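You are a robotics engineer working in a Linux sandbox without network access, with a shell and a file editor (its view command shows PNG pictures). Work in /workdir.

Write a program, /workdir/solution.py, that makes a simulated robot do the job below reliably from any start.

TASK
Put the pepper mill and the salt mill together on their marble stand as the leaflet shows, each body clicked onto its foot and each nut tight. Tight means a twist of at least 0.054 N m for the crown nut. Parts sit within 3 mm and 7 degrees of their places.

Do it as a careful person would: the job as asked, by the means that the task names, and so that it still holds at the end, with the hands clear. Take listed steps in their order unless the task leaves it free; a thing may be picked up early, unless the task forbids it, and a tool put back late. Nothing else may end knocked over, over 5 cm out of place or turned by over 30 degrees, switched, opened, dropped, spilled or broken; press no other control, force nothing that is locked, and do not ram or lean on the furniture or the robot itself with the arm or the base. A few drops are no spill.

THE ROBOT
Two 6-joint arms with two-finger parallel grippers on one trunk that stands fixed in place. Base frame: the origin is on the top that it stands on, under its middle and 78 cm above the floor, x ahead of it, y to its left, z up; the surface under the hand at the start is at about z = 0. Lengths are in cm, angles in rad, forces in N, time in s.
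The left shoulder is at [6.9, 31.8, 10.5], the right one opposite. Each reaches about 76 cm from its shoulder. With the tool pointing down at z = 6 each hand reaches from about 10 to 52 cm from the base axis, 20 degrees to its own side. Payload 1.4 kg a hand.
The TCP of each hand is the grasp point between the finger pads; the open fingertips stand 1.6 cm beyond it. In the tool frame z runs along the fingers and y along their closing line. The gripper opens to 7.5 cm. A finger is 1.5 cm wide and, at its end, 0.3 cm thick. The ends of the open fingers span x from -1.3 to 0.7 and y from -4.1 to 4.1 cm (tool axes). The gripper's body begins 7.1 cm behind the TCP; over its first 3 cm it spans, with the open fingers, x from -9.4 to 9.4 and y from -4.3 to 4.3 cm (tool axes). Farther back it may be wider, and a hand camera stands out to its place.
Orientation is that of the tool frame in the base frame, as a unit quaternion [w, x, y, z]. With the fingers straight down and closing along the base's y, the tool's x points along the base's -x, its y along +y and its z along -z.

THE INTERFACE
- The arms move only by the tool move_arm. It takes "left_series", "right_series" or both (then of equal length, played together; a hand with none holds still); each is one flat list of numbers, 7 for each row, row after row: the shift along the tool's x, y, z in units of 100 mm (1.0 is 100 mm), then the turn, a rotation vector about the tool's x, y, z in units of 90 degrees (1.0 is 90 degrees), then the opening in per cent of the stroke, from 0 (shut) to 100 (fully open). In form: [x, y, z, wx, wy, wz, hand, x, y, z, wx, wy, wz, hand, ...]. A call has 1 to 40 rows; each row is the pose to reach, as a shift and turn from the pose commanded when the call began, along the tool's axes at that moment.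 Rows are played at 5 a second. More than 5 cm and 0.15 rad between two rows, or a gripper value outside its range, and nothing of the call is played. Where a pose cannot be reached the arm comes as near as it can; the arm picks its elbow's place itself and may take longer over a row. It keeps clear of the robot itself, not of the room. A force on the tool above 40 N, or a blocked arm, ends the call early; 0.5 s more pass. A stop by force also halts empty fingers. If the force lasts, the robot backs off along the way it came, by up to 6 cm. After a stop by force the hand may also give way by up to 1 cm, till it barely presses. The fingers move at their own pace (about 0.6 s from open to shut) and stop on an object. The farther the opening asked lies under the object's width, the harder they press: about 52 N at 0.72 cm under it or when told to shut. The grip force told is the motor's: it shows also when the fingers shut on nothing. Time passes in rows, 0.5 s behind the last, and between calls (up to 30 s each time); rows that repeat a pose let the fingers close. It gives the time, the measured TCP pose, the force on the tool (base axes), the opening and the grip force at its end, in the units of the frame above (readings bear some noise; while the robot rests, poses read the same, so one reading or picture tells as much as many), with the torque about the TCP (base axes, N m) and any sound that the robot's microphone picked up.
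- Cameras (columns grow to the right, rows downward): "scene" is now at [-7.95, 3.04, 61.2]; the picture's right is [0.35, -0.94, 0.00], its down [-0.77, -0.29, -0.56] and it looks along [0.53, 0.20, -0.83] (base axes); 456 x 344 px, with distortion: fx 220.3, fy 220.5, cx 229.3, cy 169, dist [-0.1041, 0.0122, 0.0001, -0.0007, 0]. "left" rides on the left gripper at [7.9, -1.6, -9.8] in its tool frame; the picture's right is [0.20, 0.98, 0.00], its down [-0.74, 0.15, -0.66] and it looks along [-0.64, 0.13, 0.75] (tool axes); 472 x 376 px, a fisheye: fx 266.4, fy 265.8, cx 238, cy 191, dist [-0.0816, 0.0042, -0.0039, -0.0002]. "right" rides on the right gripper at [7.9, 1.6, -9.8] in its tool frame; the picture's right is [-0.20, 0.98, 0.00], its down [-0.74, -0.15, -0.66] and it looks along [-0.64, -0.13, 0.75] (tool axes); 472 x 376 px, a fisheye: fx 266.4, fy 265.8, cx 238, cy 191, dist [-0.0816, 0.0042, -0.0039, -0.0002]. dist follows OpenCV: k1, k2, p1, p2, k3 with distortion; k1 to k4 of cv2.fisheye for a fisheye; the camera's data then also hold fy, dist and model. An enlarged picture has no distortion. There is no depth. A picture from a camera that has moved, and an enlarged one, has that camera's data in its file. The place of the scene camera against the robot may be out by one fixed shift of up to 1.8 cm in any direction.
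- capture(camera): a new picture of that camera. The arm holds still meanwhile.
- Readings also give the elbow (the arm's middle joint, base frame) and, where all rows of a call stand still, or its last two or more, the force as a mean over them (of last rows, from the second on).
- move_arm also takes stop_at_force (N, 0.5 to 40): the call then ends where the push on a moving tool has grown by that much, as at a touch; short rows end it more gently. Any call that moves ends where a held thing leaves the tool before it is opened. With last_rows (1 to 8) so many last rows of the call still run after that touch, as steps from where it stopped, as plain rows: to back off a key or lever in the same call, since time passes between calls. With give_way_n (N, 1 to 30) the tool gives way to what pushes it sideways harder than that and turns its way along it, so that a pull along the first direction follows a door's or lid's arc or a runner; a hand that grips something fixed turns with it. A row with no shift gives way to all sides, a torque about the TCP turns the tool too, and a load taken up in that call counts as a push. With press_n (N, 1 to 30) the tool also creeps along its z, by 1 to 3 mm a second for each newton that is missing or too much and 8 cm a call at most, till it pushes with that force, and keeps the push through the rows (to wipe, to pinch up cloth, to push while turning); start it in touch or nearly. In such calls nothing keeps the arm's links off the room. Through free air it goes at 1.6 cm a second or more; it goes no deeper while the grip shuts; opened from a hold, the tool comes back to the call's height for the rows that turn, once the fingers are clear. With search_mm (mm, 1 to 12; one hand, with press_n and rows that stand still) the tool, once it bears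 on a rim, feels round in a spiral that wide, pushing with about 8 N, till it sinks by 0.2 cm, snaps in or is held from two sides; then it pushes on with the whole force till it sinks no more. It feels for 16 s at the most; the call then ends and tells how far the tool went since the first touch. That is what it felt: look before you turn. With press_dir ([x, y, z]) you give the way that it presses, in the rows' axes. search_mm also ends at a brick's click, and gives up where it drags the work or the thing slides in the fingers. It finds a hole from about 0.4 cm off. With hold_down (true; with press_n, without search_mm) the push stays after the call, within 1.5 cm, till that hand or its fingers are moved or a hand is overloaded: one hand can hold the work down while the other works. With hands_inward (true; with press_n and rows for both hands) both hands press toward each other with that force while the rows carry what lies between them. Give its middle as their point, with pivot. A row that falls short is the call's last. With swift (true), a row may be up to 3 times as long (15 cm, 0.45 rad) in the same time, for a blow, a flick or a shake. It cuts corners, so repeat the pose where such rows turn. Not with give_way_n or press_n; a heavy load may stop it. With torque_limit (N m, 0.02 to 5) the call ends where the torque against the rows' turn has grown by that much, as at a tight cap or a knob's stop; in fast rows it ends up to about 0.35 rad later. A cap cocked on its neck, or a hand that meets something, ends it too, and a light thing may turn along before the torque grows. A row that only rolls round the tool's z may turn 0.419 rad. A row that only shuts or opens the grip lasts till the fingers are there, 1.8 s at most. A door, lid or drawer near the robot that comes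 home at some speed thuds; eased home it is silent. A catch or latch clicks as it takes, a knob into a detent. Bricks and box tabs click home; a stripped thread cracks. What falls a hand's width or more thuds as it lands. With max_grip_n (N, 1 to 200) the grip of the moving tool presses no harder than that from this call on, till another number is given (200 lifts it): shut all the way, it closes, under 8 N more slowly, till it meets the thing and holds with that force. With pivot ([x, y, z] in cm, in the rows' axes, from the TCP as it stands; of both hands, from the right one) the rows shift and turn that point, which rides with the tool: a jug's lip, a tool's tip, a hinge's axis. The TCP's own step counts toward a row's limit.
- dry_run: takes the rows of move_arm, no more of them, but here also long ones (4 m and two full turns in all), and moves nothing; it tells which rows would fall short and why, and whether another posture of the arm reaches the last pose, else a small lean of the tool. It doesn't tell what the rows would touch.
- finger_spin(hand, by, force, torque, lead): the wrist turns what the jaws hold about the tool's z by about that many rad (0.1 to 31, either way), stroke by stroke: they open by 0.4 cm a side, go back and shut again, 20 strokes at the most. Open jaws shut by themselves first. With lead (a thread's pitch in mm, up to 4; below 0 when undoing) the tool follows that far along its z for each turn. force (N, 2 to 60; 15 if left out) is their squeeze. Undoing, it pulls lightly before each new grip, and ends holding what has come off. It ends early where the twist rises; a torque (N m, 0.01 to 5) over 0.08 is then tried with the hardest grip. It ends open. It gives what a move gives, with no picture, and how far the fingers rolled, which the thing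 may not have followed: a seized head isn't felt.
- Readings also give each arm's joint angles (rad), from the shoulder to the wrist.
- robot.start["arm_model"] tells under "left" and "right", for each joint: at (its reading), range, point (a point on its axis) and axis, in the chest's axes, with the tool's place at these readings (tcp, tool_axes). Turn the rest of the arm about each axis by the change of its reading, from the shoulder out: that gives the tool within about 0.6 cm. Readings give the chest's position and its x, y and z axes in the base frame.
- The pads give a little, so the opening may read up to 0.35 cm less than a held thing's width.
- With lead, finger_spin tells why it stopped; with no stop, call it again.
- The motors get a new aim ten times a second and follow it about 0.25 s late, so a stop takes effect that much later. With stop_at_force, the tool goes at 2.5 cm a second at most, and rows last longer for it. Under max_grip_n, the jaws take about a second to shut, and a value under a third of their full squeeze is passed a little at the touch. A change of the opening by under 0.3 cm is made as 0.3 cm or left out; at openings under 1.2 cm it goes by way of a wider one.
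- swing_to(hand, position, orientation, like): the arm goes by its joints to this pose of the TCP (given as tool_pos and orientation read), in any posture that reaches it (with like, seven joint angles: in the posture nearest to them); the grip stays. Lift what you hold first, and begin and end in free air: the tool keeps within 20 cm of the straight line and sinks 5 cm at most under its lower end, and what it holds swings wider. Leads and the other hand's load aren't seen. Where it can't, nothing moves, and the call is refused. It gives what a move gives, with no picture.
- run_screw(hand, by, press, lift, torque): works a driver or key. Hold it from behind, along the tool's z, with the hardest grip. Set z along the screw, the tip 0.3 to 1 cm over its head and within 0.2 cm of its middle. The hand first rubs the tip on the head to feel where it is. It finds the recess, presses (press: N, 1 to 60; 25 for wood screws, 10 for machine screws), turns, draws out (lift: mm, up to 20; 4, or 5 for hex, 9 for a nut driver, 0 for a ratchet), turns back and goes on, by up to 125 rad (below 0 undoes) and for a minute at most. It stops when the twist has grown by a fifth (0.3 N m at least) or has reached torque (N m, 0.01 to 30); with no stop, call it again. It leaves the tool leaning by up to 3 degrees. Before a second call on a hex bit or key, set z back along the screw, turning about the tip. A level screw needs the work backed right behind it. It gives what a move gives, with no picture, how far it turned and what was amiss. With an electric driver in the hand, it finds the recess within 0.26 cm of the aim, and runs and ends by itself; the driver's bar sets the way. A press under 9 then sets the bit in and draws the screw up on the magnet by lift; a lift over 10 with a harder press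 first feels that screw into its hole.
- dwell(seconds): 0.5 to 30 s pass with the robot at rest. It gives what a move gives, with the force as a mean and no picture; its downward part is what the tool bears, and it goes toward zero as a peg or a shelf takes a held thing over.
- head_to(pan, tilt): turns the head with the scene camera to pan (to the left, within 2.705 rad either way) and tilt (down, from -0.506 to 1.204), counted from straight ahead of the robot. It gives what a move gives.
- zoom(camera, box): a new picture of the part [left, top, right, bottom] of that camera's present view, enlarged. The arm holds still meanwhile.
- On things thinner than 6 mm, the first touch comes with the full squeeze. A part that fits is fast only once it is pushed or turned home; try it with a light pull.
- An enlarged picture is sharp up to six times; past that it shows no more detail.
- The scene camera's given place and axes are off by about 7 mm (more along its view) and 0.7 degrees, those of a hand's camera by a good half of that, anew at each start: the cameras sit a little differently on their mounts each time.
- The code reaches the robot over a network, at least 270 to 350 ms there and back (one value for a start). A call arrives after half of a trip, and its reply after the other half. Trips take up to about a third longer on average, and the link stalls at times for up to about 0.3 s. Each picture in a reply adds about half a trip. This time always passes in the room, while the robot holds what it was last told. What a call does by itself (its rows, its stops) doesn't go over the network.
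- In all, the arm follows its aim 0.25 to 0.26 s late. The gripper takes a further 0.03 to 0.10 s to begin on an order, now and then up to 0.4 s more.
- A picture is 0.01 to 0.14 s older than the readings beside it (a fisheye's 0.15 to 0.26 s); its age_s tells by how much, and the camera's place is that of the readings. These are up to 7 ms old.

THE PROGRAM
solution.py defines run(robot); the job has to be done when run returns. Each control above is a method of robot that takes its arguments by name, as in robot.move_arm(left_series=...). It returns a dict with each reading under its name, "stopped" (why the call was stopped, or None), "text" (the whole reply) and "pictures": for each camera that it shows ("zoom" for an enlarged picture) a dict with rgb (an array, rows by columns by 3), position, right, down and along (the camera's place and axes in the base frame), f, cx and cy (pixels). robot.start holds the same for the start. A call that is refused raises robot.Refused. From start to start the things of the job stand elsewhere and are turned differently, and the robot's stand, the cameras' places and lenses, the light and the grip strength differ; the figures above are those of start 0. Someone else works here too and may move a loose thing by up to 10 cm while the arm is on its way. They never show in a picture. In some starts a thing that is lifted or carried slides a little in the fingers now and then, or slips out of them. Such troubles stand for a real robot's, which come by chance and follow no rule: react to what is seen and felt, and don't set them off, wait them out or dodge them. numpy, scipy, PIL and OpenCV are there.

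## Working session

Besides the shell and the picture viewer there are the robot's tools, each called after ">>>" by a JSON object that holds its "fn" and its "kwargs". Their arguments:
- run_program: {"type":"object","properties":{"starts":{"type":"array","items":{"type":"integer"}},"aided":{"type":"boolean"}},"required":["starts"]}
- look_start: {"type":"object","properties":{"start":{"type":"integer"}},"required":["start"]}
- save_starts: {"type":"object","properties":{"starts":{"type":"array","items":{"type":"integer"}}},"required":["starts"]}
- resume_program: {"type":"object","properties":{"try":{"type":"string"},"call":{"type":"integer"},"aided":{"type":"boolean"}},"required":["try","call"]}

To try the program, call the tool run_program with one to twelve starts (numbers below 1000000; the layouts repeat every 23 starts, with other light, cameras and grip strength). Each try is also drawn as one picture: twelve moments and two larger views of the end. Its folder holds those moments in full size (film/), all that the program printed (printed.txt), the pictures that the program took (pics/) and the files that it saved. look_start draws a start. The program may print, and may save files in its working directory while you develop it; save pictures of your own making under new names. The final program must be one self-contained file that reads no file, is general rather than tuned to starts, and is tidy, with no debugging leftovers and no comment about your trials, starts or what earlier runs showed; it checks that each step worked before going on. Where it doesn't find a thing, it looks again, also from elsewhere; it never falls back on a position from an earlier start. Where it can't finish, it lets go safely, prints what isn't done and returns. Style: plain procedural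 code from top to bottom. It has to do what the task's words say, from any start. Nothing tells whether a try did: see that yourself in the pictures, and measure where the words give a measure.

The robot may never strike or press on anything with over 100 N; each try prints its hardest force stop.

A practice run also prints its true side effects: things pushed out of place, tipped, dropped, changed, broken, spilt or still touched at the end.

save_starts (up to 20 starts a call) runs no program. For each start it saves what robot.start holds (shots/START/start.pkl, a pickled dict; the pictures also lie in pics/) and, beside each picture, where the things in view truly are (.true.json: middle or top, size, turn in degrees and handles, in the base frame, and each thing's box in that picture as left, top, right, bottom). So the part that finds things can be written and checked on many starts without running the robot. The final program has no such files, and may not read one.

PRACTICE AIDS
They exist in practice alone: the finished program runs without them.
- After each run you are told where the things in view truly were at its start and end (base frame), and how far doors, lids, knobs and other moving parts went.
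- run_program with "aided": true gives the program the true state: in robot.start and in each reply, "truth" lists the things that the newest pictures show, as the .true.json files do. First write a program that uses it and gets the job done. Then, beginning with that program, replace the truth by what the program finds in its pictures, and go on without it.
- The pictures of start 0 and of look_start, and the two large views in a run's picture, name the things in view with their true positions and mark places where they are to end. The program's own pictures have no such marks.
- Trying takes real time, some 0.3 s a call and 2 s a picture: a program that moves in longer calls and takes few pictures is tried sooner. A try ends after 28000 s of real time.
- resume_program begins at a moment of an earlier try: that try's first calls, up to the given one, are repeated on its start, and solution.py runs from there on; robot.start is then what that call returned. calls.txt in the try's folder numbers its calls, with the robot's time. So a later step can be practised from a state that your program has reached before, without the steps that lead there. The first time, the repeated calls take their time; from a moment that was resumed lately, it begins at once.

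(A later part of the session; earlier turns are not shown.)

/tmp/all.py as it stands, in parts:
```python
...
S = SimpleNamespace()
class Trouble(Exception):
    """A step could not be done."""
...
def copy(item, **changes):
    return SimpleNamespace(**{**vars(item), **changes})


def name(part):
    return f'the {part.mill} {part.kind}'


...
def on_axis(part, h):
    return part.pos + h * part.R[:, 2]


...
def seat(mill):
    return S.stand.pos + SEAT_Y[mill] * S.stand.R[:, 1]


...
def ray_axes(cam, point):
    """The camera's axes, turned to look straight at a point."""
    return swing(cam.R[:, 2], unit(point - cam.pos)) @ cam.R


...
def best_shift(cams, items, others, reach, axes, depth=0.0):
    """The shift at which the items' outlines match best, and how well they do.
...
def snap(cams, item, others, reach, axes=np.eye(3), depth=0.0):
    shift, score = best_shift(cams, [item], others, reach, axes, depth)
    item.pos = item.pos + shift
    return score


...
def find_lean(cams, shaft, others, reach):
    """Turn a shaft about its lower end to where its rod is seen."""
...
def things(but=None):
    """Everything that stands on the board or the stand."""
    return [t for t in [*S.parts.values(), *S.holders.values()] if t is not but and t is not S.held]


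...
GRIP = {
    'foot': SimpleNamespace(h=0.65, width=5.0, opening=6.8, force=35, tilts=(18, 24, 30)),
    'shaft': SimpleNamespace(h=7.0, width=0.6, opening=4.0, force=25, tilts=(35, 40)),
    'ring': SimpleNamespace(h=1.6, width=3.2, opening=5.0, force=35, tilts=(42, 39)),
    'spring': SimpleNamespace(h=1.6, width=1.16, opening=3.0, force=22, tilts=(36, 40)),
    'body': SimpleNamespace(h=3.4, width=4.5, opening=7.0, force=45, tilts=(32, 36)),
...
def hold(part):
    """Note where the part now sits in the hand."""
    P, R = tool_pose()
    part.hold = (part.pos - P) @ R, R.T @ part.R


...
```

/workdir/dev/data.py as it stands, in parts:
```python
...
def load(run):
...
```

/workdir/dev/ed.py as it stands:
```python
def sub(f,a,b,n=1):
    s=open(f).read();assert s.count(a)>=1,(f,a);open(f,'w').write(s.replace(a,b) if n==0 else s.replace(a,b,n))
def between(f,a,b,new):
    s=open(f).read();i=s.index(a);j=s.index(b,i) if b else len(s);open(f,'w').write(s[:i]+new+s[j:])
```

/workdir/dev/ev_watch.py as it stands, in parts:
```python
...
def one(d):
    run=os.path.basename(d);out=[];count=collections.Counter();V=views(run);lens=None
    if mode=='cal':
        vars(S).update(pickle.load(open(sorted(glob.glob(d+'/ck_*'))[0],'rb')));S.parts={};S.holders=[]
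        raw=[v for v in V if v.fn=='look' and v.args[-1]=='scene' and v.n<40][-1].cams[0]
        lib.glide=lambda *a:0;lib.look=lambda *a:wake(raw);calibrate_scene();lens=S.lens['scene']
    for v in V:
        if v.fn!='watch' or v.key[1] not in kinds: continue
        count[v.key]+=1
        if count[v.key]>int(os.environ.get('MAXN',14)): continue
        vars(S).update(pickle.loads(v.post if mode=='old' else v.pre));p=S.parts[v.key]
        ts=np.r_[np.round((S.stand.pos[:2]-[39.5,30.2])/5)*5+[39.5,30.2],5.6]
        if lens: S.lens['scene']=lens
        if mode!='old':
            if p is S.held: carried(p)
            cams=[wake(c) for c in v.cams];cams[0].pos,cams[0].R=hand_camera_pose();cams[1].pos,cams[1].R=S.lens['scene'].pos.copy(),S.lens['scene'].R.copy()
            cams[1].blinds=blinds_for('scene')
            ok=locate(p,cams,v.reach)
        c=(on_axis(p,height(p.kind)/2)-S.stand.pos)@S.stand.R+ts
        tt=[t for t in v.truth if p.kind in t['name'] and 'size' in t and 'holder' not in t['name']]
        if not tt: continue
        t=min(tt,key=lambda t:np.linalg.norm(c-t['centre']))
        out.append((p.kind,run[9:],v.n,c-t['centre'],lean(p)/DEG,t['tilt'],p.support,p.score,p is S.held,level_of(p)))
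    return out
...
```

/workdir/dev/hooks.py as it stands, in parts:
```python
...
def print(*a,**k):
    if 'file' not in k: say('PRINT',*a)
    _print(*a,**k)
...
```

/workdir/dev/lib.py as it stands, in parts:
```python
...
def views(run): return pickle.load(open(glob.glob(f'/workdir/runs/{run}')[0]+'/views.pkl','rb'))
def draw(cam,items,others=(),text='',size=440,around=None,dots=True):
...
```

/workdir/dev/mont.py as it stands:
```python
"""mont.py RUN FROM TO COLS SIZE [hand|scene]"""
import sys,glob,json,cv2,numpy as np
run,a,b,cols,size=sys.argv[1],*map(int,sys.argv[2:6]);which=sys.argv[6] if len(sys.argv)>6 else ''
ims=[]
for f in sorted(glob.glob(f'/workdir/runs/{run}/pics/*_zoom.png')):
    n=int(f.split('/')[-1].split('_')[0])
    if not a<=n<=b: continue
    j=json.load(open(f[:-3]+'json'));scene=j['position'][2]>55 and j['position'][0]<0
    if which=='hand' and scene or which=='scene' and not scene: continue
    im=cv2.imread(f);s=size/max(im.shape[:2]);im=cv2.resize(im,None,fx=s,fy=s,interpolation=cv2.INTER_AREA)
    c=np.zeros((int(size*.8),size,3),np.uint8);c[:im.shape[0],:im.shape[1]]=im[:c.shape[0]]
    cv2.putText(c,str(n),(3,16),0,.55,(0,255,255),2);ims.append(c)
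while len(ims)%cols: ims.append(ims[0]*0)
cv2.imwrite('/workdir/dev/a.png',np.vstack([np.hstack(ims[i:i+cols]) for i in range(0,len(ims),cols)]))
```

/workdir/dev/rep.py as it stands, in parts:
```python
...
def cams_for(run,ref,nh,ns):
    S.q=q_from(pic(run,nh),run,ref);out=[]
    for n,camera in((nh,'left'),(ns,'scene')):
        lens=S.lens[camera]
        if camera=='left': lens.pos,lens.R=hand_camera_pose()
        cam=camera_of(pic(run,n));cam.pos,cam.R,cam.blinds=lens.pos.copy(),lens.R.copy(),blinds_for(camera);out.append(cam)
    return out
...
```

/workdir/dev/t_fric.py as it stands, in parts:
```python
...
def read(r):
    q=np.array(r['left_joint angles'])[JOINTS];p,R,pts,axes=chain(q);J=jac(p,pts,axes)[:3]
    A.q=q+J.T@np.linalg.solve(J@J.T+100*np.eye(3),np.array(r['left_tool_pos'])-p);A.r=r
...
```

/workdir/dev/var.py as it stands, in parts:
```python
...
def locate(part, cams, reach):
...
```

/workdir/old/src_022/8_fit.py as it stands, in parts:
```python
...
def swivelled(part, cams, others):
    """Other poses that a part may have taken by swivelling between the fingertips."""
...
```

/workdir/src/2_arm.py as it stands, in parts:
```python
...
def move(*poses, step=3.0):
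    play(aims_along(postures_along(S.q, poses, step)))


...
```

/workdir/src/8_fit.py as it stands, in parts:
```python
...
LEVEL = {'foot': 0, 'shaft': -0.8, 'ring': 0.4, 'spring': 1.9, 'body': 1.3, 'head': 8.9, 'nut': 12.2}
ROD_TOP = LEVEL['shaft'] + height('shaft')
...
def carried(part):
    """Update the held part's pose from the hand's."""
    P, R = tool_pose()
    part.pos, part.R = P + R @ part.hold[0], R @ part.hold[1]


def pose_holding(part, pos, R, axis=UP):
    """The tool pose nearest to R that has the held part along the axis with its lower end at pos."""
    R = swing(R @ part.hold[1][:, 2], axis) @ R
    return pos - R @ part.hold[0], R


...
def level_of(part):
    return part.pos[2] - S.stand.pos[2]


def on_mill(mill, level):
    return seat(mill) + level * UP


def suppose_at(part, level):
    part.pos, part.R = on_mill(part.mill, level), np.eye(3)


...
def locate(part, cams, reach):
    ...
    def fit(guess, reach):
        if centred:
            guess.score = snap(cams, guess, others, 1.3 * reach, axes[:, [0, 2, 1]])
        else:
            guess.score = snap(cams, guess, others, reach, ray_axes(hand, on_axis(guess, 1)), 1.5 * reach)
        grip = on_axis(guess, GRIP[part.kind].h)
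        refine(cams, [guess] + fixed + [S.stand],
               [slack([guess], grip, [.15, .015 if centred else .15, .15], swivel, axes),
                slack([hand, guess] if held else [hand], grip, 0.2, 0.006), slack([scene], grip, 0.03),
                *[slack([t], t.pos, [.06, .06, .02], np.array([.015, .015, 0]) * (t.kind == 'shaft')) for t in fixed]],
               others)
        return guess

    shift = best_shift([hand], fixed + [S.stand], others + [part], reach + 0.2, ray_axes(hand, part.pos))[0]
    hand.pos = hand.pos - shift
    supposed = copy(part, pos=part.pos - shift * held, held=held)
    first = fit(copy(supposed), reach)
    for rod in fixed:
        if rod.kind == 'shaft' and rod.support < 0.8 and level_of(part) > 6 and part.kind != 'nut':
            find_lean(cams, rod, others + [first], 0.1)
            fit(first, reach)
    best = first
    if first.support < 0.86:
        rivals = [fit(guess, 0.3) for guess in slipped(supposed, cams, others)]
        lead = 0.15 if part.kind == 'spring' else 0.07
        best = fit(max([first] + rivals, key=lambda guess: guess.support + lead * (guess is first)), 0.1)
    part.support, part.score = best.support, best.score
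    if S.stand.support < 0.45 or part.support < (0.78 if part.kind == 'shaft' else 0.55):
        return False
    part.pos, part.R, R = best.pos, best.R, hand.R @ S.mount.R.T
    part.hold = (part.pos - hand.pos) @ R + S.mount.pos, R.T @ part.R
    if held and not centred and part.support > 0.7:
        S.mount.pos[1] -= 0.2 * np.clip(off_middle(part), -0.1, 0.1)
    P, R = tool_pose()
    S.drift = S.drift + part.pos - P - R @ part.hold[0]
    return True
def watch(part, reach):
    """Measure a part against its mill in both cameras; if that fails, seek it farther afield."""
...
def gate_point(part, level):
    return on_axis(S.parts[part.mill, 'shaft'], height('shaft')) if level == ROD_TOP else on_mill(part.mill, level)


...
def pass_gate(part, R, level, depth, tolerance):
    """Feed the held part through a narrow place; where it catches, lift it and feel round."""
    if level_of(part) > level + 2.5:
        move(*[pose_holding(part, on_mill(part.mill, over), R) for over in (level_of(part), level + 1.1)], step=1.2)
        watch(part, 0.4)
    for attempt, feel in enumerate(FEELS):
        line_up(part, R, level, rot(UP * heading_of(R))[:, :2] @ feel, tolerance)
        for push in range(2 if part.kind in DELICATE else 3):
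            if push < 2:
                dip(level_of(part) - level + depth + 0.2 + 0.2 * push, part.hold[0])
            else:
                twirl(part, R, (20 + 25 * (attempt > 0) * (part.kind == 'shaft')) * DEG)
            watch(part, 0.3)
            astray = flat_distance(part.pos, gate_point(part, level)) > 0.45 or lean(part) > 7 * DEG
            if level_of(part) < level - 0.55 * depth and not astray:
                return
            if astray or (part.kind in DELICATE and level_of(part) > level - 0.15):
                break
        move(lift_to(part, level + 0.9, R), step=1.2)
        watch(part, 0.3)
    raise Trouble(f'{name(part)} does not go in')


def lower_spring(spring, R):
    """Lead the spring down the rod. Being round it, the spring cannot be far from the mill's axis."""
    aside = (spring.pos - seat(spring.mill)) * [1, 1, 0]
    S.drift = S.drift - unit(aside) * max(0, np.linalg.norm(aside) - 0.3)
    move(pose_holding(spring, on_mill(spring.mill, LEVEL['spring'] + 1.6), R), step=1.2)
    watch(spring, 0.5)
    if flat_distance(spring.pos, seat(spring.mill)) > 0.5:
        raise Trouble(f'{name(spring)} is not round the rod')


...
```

View /workdir/dev/a.png

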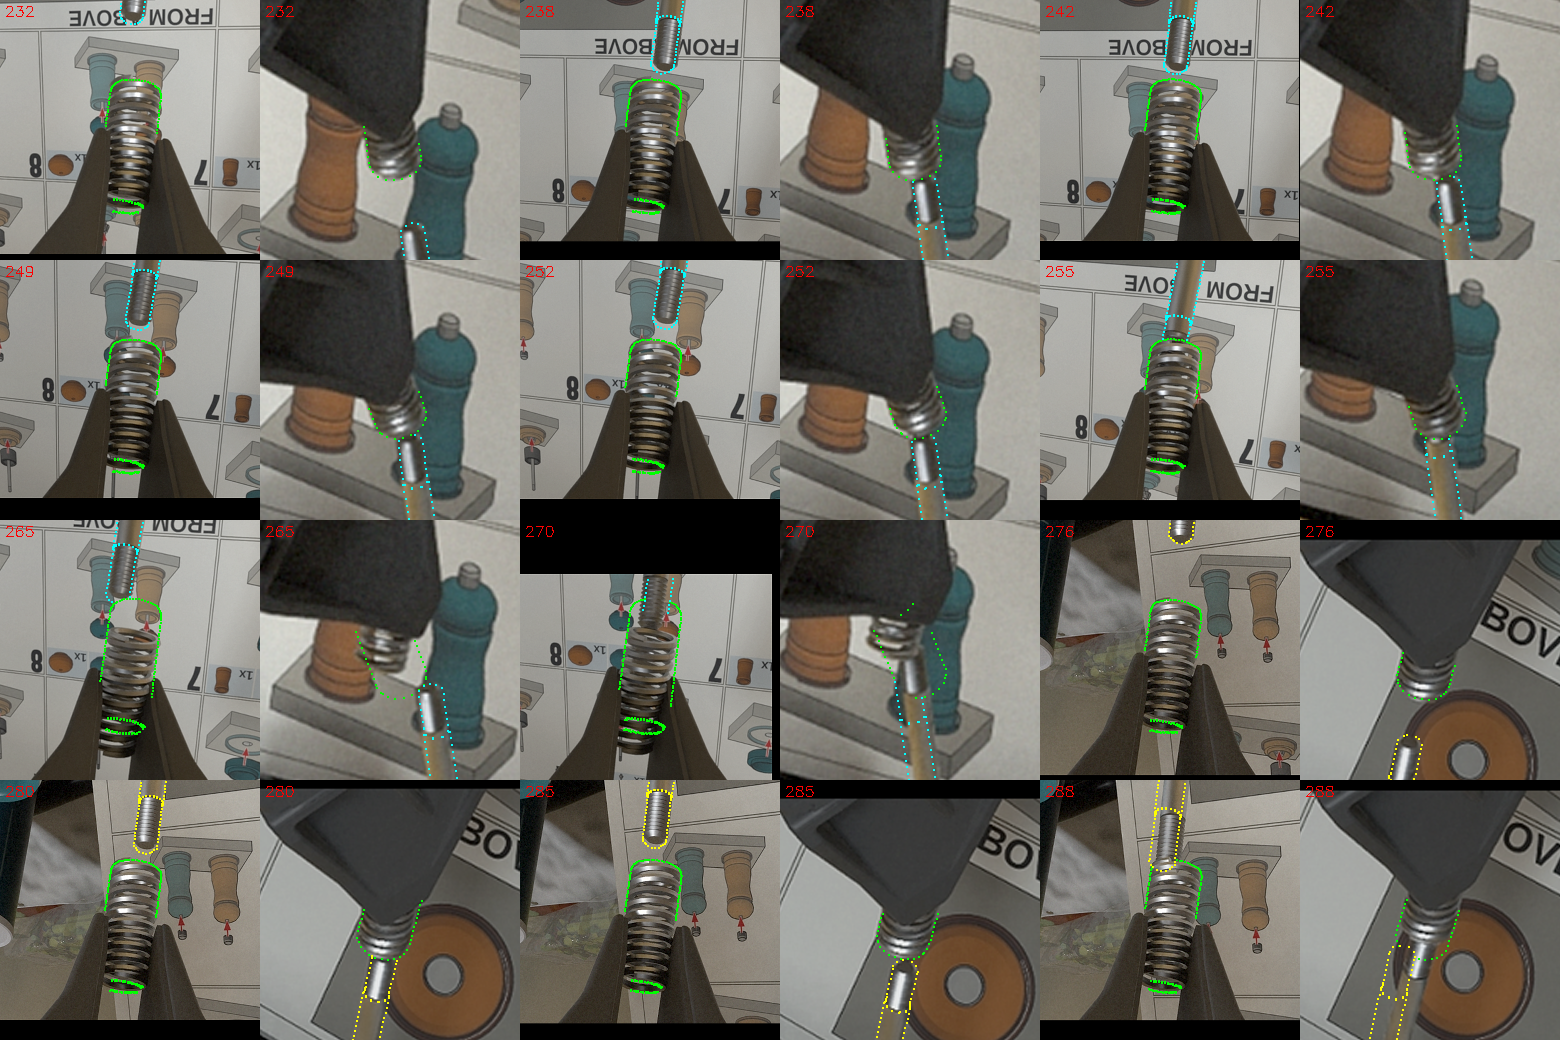

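```bash
cd /workdir; python3 - <<'E'
exec(open('dev/ed.py').read())
f='src/8_fit.py'
sub(f,"""        if centred:
            guess.score = snap(""","""        if centred:
            across = hand.R @ S.mount.R[1]
            aside = (on_axis(guess, GRIP[part.kind].h) - hand.pos) @ across + S.mount.pos[1]
            guess.pos = guess.pos - aside * across
            guess.score = snap(""")
sub(f,"""    if first.support < 0.86:
        rivals""","""    # Close to the rod too little of a spring is seen to judge whether it has swivelled.
    if first.support < 0.86 and not (centred and reach < 0.7):
        rivals""")
sub(f,"part.support < (0.78 if part.kind == 'shaft' else 0.55):","part.support < (0.78 if part.kind == 'shaft' else 0.45 if centred else 0.55):")
sub(f,"""    \"\"\"Feed the held part through a narrow place; where it catches, lift it and feel round.\"\"\"
""","""    \"\"\"Feed the held part through a narrow place; where it catches, lift it and feel round.\"\"\"
    passed = level - depth * (1 if part.kind == 'spring' else 0.55)
""")
sub(f,"if level_of(part) < level - 0.55 * depth and not astray:","if level_of(part) < passed and not astray:")
sub(f,"""    move(pose_holding(spring, on_mill(spring.mill, LEVEL['spring'] + 1.6), R), step=1.2)
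    watch(spring, 0.5)
""","""    for level in (ROD_TOP - 2.6, LEVEL['spring'] + 1.6):
        move(pose_holding(spring, on_mill(spring.mill, level), R), step=1.2)
        carried(spring)
        if level_of(spring) > level + 1.2:
            raise Trouble(f'{name(spring)} sticks on the rod')
    watch(spring, 0.5)
""")
E
cd dev; export OMP_NUM_THREADS=1; SET="" python3 ch_spr.py | cut -c1-200; python3 rep2.py | head -13
python3 - <<'E'
import pickle,numpy as np
from types import SimpleNamespace as NS
R=pickle.load(open('r1.pkl','rb'))
print(sorted(round(float(r.L),2) for r in R if 6<r.L<13.3))
print(sorted(round(float(r.L-r.e[2]),2) for r in R if 6<r.L<13.3))
print(np.percentile([r.L-r.dh@[0,0,0]-r.e[2]+r.e0[2] for r in R if r.L<6],[0,5,50,95,100]))
E
```

```text
first 75 mean [0.02 0.05 0.02] rms [0.06 0.07 0.06] p95 [0.12 0.14 0.12]
over 117 mean [ 0.01  0.05 -0.01] rms [0.06 0.07 0.08] p95 [0.12 0.12 0.13]
in 77 mean [-0.05 -0.04 -0.03] rms [0.1  0.11 0.11] p95 [0.18 0.11 0.22]
low 74 mean [ 0.04 -0.01  0.01] rms [0.08 0.03 0.07] p95 [0.14 0.06 0.13]
343 bad 6 support [0.52 0.65 0.69 0.78 0.84] score [0.17 0.2  0.21 0.25 0.26]
029_start58 202 True e0 [-0.08  0.17 -0.08] e [ 0.15 -0.09 -0.35] lean 0 1 true 2 sw 0 dh [ 0.28 -0.    0.2 ] s 0.52 0.23 L 3.6 0.5
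028_start62 233 True e0 [-0.07  0.06 -0.07] e [-0.06  0.08 -0.51] lean 9 9 true 8 sw 0 dh [ 0.13 -0.    0.3 ] s 0.75 0.24 L 13.4 0.3
027_start71 615 True e0 [-0.1   0.11  0.02] e [-0.44 -0.17 -0.14] lean 1 1 true 1 sw 0 dh [ 0.03 -0.01 -0.04] s 0.8 0.22 L 13.1 0.3
027_start71 620 True e0 [-0.41 -0.23 -0.16] e [-0.41 -0.59 -0.22] lean 2 1 true 2 sw 0 dh [-0.04  0.01  0.13] s 0.59 0.22 L 13.0 0.3
027_start62 441 True e0 [ 0.02  0.01 -0.04] e [ 0.22 -0.14 -0.28] lean 4 4 true 3 sw 0 dh [-0.11  0.    0.26] s 0.78 0.22 L 12.1 0.3
024_start49 249 True e0 [ 0.08  0.07 -0.07] e [-0.12 -0.   -0.4 ] lean 4 4 true 4 sw 0 dh [ 0.02  0.   -0.01] s 0.78 0.28 L 11.9 0.3
84
old
232 True d [ 0.08  0.22 -0.06] s 0.92 0.26 L 14.94 lean 1 sw 0 hold [1.08 0.02 2.78] off tip [0.11 0.25]
238 True d [ 0.02 -0.07 -0.  ] s 0.71 0.22 L 13.89 lean 0 sw 0 hold [1.09 0.02 2.84] off tip [-0.33 -0.11]
242 True d [-0.02 -0.01 -0.09] s 0.86 0.24 L 13.83 lean 0 sw 0 hold [1.18 0.02 2.83] off tip [-0.25  0.07]
249 True d [-0.01  0.05  0.09] s 0.83 0.24 L 13.79 lean 9 sw 0 hold [1.11 0.02 2.77] off tip [-0.11  0.06]
252 True d [-0.09 -0.02  0.07] s 0.77 0.27 L 13.94 lean 9 sw 0 hold [1.15 0.02 2.75] off tip [-0.04 -0.09]
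255 True d [-0.1  -0.12  0.4 ] s 0.9 0.25 L 12.82 lean 8 sw 0 hold [1.25 0.   2.67] off tip [0.14 0.04]
265 True d [-0.36  0.42  0.1 ] s 0.68 0.18 L 14.04 lean 10 sw 0 hold [1.33 0.02 2.15] off tip [0.02 0.4 ]
270 True d [-0.11 -0.59  0.01] s 0.61 0.16 L 13.18 lean 12 sw 0 hold [1.33 0.03 2.17] off tip [ 0.86 -0.12]
276 True d [ 0.39 -0.1   0.24] s 0.89 0.25 L 15.01 lean 1 sw 0 hold [1.13 0.02 2.87] off tip [0.06 0.04]
280 True d [-0.05 -0.13 -0.09] s 0.85 0.28 L 13.89 lean 2 sw 0 hold [1.12 0.02 2.88] off tip [-0.33  0.02]
285 True d [ 0.03 -0.03 -0.06] s 0.9 0.28 L 13.91 lean 2 sw 0 hold [1.16 0.03 2.92] off tip [-0.1   0.17]
288 True d [-0.17  0.05 -0.18] s 0.73 0.21 L 12.87 lean 3 sw 1 hold [1.19 0.03 2.79] off tip [0.16 0.14]
[11.9, 11.92, 11.98, 11.99, 12.02, 12.03, 12.04, 12.05, 12.08, 12.09, 12.11, 12.12, 12.12, 12.12, 12.13, 12.15, 12.18, 12.19, 12.2, 12.2, 12.23, 12.23, 12.24, 12.24, 12.24, 12.25, 12.25, 12.25, 12.25, 12.26, 12.26, 12.26, 12.26, 12.26, 12.28, 12.28, 12.29, 12.3, 12.3, 12.31, 12.32, 12.32, 12.33, 12.34, 12.34, 12.34, 12.35, 12.35, 12.36, 12.37, 12.38, 12.38, 12.38, 12.38, 12.42, 12.42, 12.42, 12.42, 12.44, 12.44, 12.45, 12.46, 12.46, 12.48, 12.49, 12.5, 12.51, 12.51, 12.52, 12.52, 12.54, 12.54, 12.54, 12.58, 12.82, 12.98, 13.06]
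[12.0, 12.1, 12.1, 12.1, 12.1, 12.1, 12.1, 12.1, 12.11, 12.11, 12.2, 12.2, 12.2, 12.2, 12.2, 12.2, 12.2, 12.2, 12.2, 12.2, 12.21, 12.3, 12.3, 12.3, 12.3, 12.3, 12.3, 12.3, 12.3, 12.3, 12.3, 12.3, 12.3, 12.3, 12.3, 12.3, 12.3, 12.3, 12.3, 12.3, 12.31, 12.31, 12.31, 12.31, 12.33, 12.4, 12.4, 12.4, 12.4, 12.4, 12.4, 12.4, 12.4, 12.4, 12.4, 12.4, 12.4, 12.4, 12.4, 12.4, 12.4, 12.4, 12.4, 12.5, 12.5, 12.5, 12.5, 12.5, 12.5, 12.5, 12.5, 12.5, 12.6, 12.6, 12.9, 13.2, 13.2]
[2.85536972 3.11879567 3.36348479 3.69221118 3.83137299]
```

```bash
cd /workdir/dev; export OMP_NUM_THREADS=1; sed -i "s/^        ts=np.r_\[np.round((S.stand.pos/        if isinstance(S.holders,list): S.holders=dict(enumerate(S.holders))\n&/" ev_watch.py; SET="" MAXN=7 SHOW=25 timeout 500 python3 ev_watch.py 026,030,032 new ring,head,foot | cut -c1-200
```

```text
ring 189 bad 0 mean [ 0.   -0.01 -0.01] std [0.05 0.04 0.04] support [0.74 0.83 0.88 0.91] score [0.43 0.56 0.64 0.68]
head 182 bad 1 mean [0.01 0.03 0.01] std [0.06 0.05 0.05] support [0.77 0.84 0.88 0.9 ] score [0.43 0.49 0.55 0.59]
     58 360 [-0.29 -0.01 -0.15] lean 3 3 s 0.81 0.58 held 8.9
foot 178 bad 1 mean [-0.05 -0.02  0.05] std [0.05 0.04 0.07] support [0.66 0.7  0.74 0.78] score [0.32 0.37 0.4  0.43]
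     81 63 [-0.18 -0.12  0.22] lean 1 1 s 0.83 0.49 held 1.4
261
```

```bash
cd /workdir; python3 dev/mont.py 031_start81 358 660 12 150
```

```text
(no output)
```

View /workdir/dev/a.png

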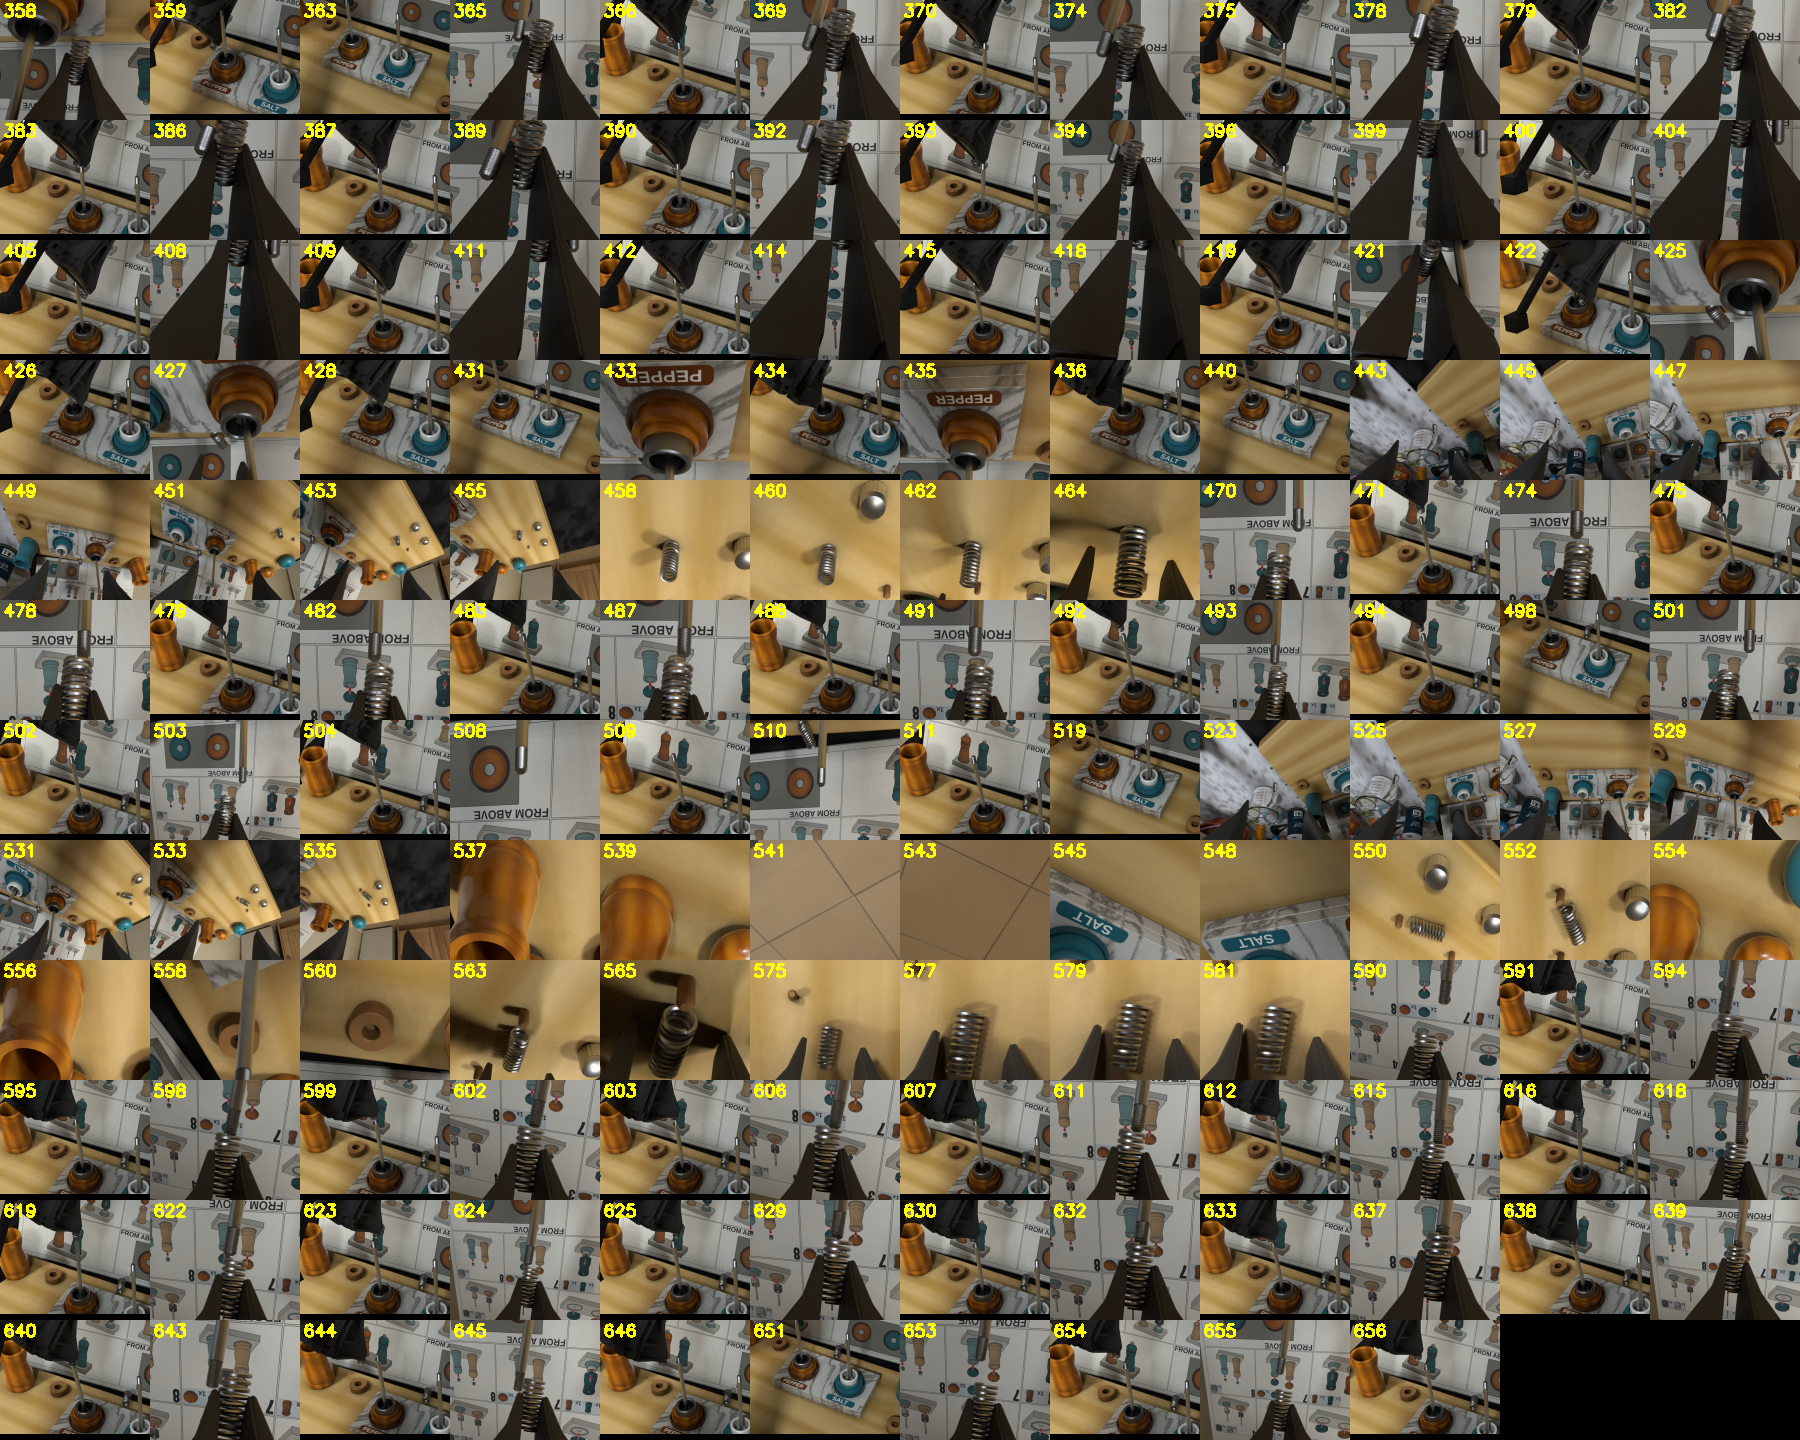

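```bash
cd /workdir; grep -n -A22 "^def find_lean" src/*.py; cd dev; export OMP_NUM_THREADS=1; cat > rep3.py <<'E'
from rep import *
import rep,os
exec(os.environ.get('SET',''))
def go(run,ref,n,pairs,ims):
    V=views(ref);v=[v for v in V if v.n==n and v.fn=='watch'][-1]
    vars(S).update(pickle.loads(v.pre));part=S.parts[v.key];S.held=part
    for nh,ns,reach in pairs:
        if reach==.8: S.drift=np.zeros(3)
        cams=cams_for(run,ref,nh,ns);carried(part);p0=part.pos.copy();h0=part.hold
        ok=locate(part,cams,reach);rod=S.parts[part.mill,'shaft']
        print(nh,ok,'d',part.pos-p0,'s',round(part.support,2),'rod',round(rod.support,2),'L',round(level_of(part),2),'hold',part.hold[0],'tip',(gate_point(part,ROD_TOP)-seat(part.mill))[:2],'off tip',(part.pos-gate_point(part,ROD_TOP))[:2])
        for c,a in zip(cams,((on_axis(part,0),3.),(on_axis(rod,9),8.))): ims.append(draw(c,[part,rod],things(part),f'{nh}',270,a))
ims=[]
go('031_start81','032_start81',213,[(470,471,.8),(474,475,.3),(478,479,.3),(482,483,.3),(487,488,.3),(491,492,.3)],ims)
go('031_start76','032_start76',323,[(276,277,.8),(280,281,.3),(285,286,.3),(288,289,.3)],ims)
go('031_start76','032_start76',323,[(360,361,.8),(364,365,.3)],ims)
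montage(ims,6)
E
python3 rep3.py
```

```text
src/5_parts.py:132:def find_lean(cams, shaft, others, reach):
src/5_parts.py-133-    """Turn a shaft about its lower end to where its rod is seen."""
src/5_parts.py-134-    leans, pivot = grid(reach, reach / 14) @ shaft.R.T, on_axis(shaft, 1.0)
src/5_parts.py-135-    scores = np.zeros(len(leans))
src/5_parts.py-136-    for cam in cams:
src/5_parts.py-137-        edges = outline(cam, shaft, others, 2)
src/5_parts.py-138-        for h in np.arange(4, 14, 1.5):
src/5_parts.py-139-            piece = edges[np.abs((edges[:, :3] - shaft.pos) @ shaft.R[:, 2] - h) < 0.75]
src/5_parts.py-140-            scores += match(cam, piece, leans * (h - 1), max(0.08, reach / 14 * h))
src/5_parts.py-141-    best = leans[(scores * (1 - 0.1 * (leans ** 2).sum(1) / reach ** 2)).argmax()]
src/5_parts.py-142-    shaft.R = swing(shaft.R[:, 2], unit(shaft.R[:, 2] + best)) @ shaft.R
src/5_parts.py-143-    shaft.pos = pivot - shaft.R[:, 2]
src/5_parts.py-144-
src/5_parts.py-145-
src/5_parts.py-146-def board_view(heading):
src/5_parts.py-147-    """A pose from which the hand camera sees the board down to its near edge."""
src/5_parts.py-148-    return lookout(heading, 16, 22.5, 21 * DEG)
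src/5_parts.py-149-
src/5_parts.py-150-
src/5_parts.py-151-def study(part):
src/5_parts.py-152-    """Look closely at what seems to be a part from two sides, and tell how it leans or which way it lies."""
src/5_parts.py-153-    cams, middle = [], core(part)
src/5_parts.py-154-    others = [t for t in things(part) if flat_distance(t.pos, part.pos) > 1]
470 True d [-0.59 -0.62  0.37] s 0.63 rod 0.84 L 15.42 hold [1.36 0.01 2.37] tip [0.05 0.74] off tip [-0.59 -1.29]
474 True d [-0.19 -0.22 -0.32] s 0.64 rod 0.77 L 13.87 hold [1.36 0.01 2.38] tip [-0.08  0.63] off tip [-0.35 -0.3 ]
478 True d [0.08 0.07 0.01] s 0.77 rod 0.73 L 13.79 hold [1.31 0.02 2.48] tip [-0.05  0.66] off tip [-0.68 -0.62]
482 True d [-0.28 -0.04  0.08] s 0.72 rod 0.76 L 13.78 hold [1.36 0.01 2.37] tip [-0.75  0.09] off tip [0.38 0.36]
487 True d [-0.03  0.09 -0.05] s 0.74 rod 0.8 L 14.02 hold [1.35 0.01 2.4 ] tip [-0.05  0.65] off tip [-0.87 -0.58]
491 True d [-0.03 -0.1   0.16] s 0.79 rod 0.76 L 14.02 hold [1.35 0.01 2.41] tip [-0.76  0.08] off tip [0.57 0.38]
276 True d [ 0.39 -0.1   0.24] s 0.89 rod 0.91 L 15.01 hold [1.13 0.02 2.87] tip [0.05 0.02] off tip [0.06 0.04]
280 True d [-0.05 -0.13 -0.09] s 0.85 rod 0.89 L 13.89 hold [1.12 0.02 2.88] tip [0.02 0.01] off tip [-0.33  0.02]
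285 True d [ 0.03 -0.03 -0.06] s 0.9 rod 0.87 L 13.91 hold [1.16 0.03 2.92] tip [0.06 0.02] off tip [-0.1   0.17]
288 True d [-0.17  0.05 -0.18] s 0.73 rod 0.89 L 12.87 hold [1.19 0.03 2.79] tip [ 0.64 -0.24] off tip [0.16 0.14]
360 True d [-0.41 -1.11 -0.24] s 0.62 rod 0.65 L 14.42 hold [0.99 0.02 3.07] tip [ 0.76 -1.1 ] off tip [-1.42  0.23]
364 True d [-0.52  0.01 -0.17] s 0.56 rod 0.58 L 13.47 hold [1.15 0.01 2.88] tip [ 1.42 -0.88] off tip [-1.43 -0.22]
```

View /workdir/dev/a.png

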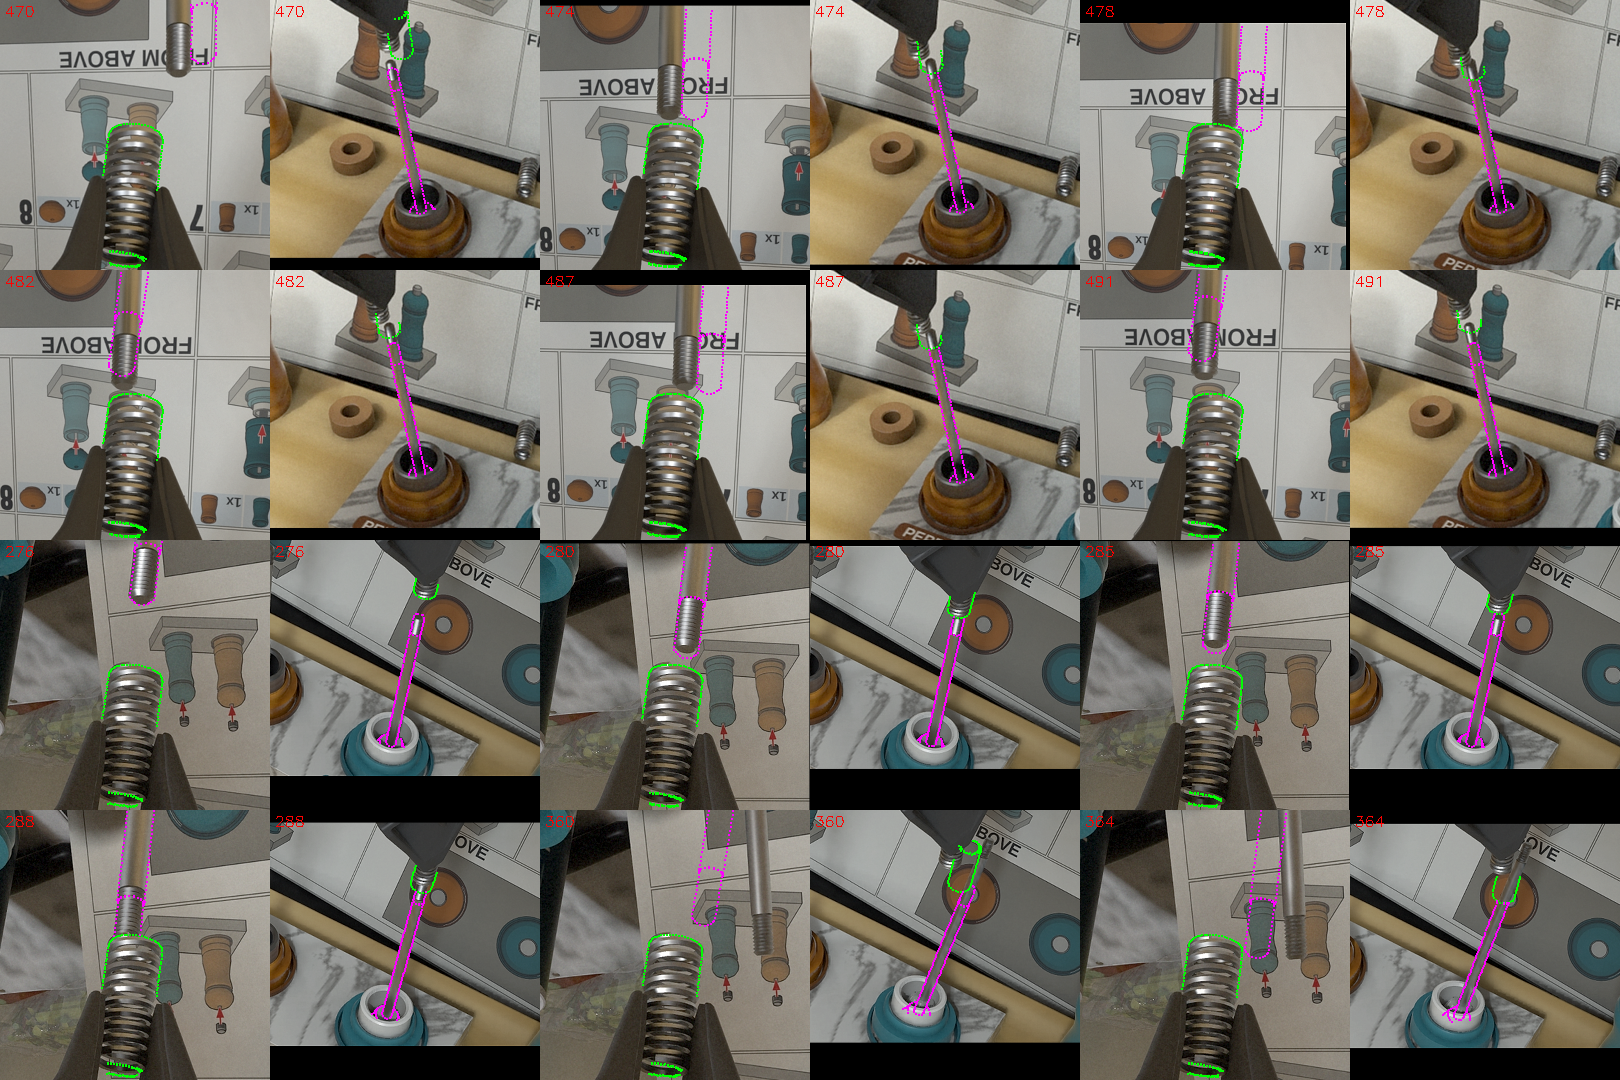

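```bash
cd /workdir; python3 - <<'E'
exec(open('dev/ed.py').read())
f='src/8_fit.py'
sub(f,"""    shift = best_shift([hand], fixed + [S.stand], others + [part], reach + 0.2, ray_axes(hand, part.pos))[0]
    hand.pos = hand.pos - shift
    supposed = copy(part, pos=part.pos - shift * held, held=held)
    first = fit(copy(supposed), reach)
    for rod in fixed:
        if rod.kind == 'shaft' and rod.support < 0.8 and level_of(part) > 6 and part.kind != 'nut':
            find_lean(cams, rod, others + [first], 0.1)
            fit(first, reach)
""","""    def align_hand():
        shift = best_shift([hand], fixed + [S.stand], others + [part], reach + 0.2, ray_axes(hand, part.pos))[0]
        hand.pos = hand.pos - shift
        return copy(part, pos=part.pos - shift * held, held=held)

    as_read = hand.pos, hand.R
    supposed = align_hand()
    first = fit(copy(supposed), reach)
    for rod in fixed:
        if rod.kind == 'shaft' and rod.support < 0.8 and level_of(part) > 6 and part.kind != 'nut':
            # The rod may lean, and then it has misled the hand camera.
            hand.pos, hand.R = as_read
            suppose_at(rod, LEVEL['shaft'])
            find_lean(cams, rod, others + [part], 0.1)
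            supposed = align_hand()
            first = fit(copy(supposed), reach)
""")
E
cd dev; export OMP_NUM_THREADS=1; SET="" python3 rep3.py; SET="" python3 ch_spr.py | cut -c1-200
```

```text
470 True d [-0.54  0.12 -0.03] s 0.77 rod 0.85 L 15.03 hold [1.34 0.01 2.42] tip [0.31 0.96] off tip [-0.8  -0.76]
474 True d [ 0.05 -0.06  0.03] s 0.71 rod 0.88 L 13.82 hold [1.29 0.03 2.43] tip [0.36 0.98] off tip [-0.5   0.26]
478 True d [ 0.21 -0.03 -0.13] s 0.68 rod 0.88 L 13.6 hold [1.23 0.03 2.54] tip [0.31 0.95] off tip [-0.63 -0.1 ]
482 True d [-0.19  0.04  0.1 ] s 0.76 rod 0.86 L 13.61 hold [1.32 0.02 2.38] tip [0.38 1.  ] off tip [-0.23  0.35]
487 True d [ 0.09 -0.02 -0.14] s 0.7 rod 0.89 L 13.76 hold [1.32 0.02 2.46] tip [0.28 0.93] off tip [-0.58 -0.07]
491 True d [-0.01  0.08  0.43] s 0.88 rod 0.86 L 14.02 hold [1.17 0.02 2.17] tip [0.49 1.09] off tip [-0.04  0.34]
276 True d [ 0.39 -0.1   0.24] s 0.89 rod 0.91 L 15.01 hold [1.13 0.02 2.87] tip [0.05 0.02] off tip [0.06 0.04]
280 True d [-0.05 -0.13 -0.09] s 0.85 rod 0.89 L 13.89 hold [1.12 0.02 2.88] tip [0.02 0.01] off tip [-0.33  0.02]
285 True d [ 0.03 -0.03 -0.06] s 0.9 rod 0.87 L 13.91 hold [1.16 0.03 2.92] tip [0.06 0.02] off tip [-0.1   0.17]
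288 True d [0.04 0.08 0.11] s 0.95 rod 0.91 L 13.16 hold [1.15 0.03 2.73] tip [ 0.83 -0.2 ] off tip [0.19 0.12]
360 True d [ 0.26  0.3  -0.49] s 0.6 rod 0.66 L 14.17 hold [1.04 0.02 2.98] tip [-0.17 -1.26] off tip [0.19 1.8 ]
364 True d [-0.32  0.09 -0.1 ] s 0.66 rod 0.6 L 13.29 hold [1.12 0.01 2.84] tip [ 0.52 -1.13] off tip [0.35 1.53]
first 75 mean [0.02 0.05 0.02] rms [0.06 0.07 0.06] p95 [0.12 0.14 0.12]
over 117 mean [ 0.01  0.05 -0.01] rms [0.06 0.07 0.08] p95 [0.12 0.12 0.13]
in 77 mean [-0.04 -0.02 -0.03] rms [0.09 0.06 0.11] p95 [0.17 0.11 0.21]
low 74 mean [ 0.04 -0.01  0.01] rms [0.08 0.03 0.07] p95 [0.14 0.06 0.13]
343 bad 4 support [0.52 0.66 0.69 0.78 0.84] score [0.17 0.2  0.21 0.25 0.26]
029_start58 202 True e0 [-0.08  0.17 -0.08] e [ 0.15 -0.09 -0.35] lean 0 1 true 2 sw 0 dh [ 0.28 -0.    0.2 ] s 0.52 0.23 L 3.6 0.5
028_start62 233 True e0 [-0.07  0.06 -0.07] e [-0.06  0.08 -0.51] lean 9 9 true 8 sw 0 dh [ 0.13 -0.    0.3 ] s 0.75 0.24 L 13.4 0.3
027_start62 441 True e0 [ 0.02  0.01 -0.04] e [ 0.22 -0.14 -0.28] lean 4 4 true 3 sw 0 dh [-0.11  0.    0.26] s 0.78 0.22 L 12.1 0.3
024_start49 249 True e0 [ 0.08  0.07 -0.07] e [-0.12 -0.   -0.4 ] lean 4 4 true 4 sw 0 dh [ 0.02  0.   -0.01] s 0.78 0.28 L 11.9 0.3
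82
```

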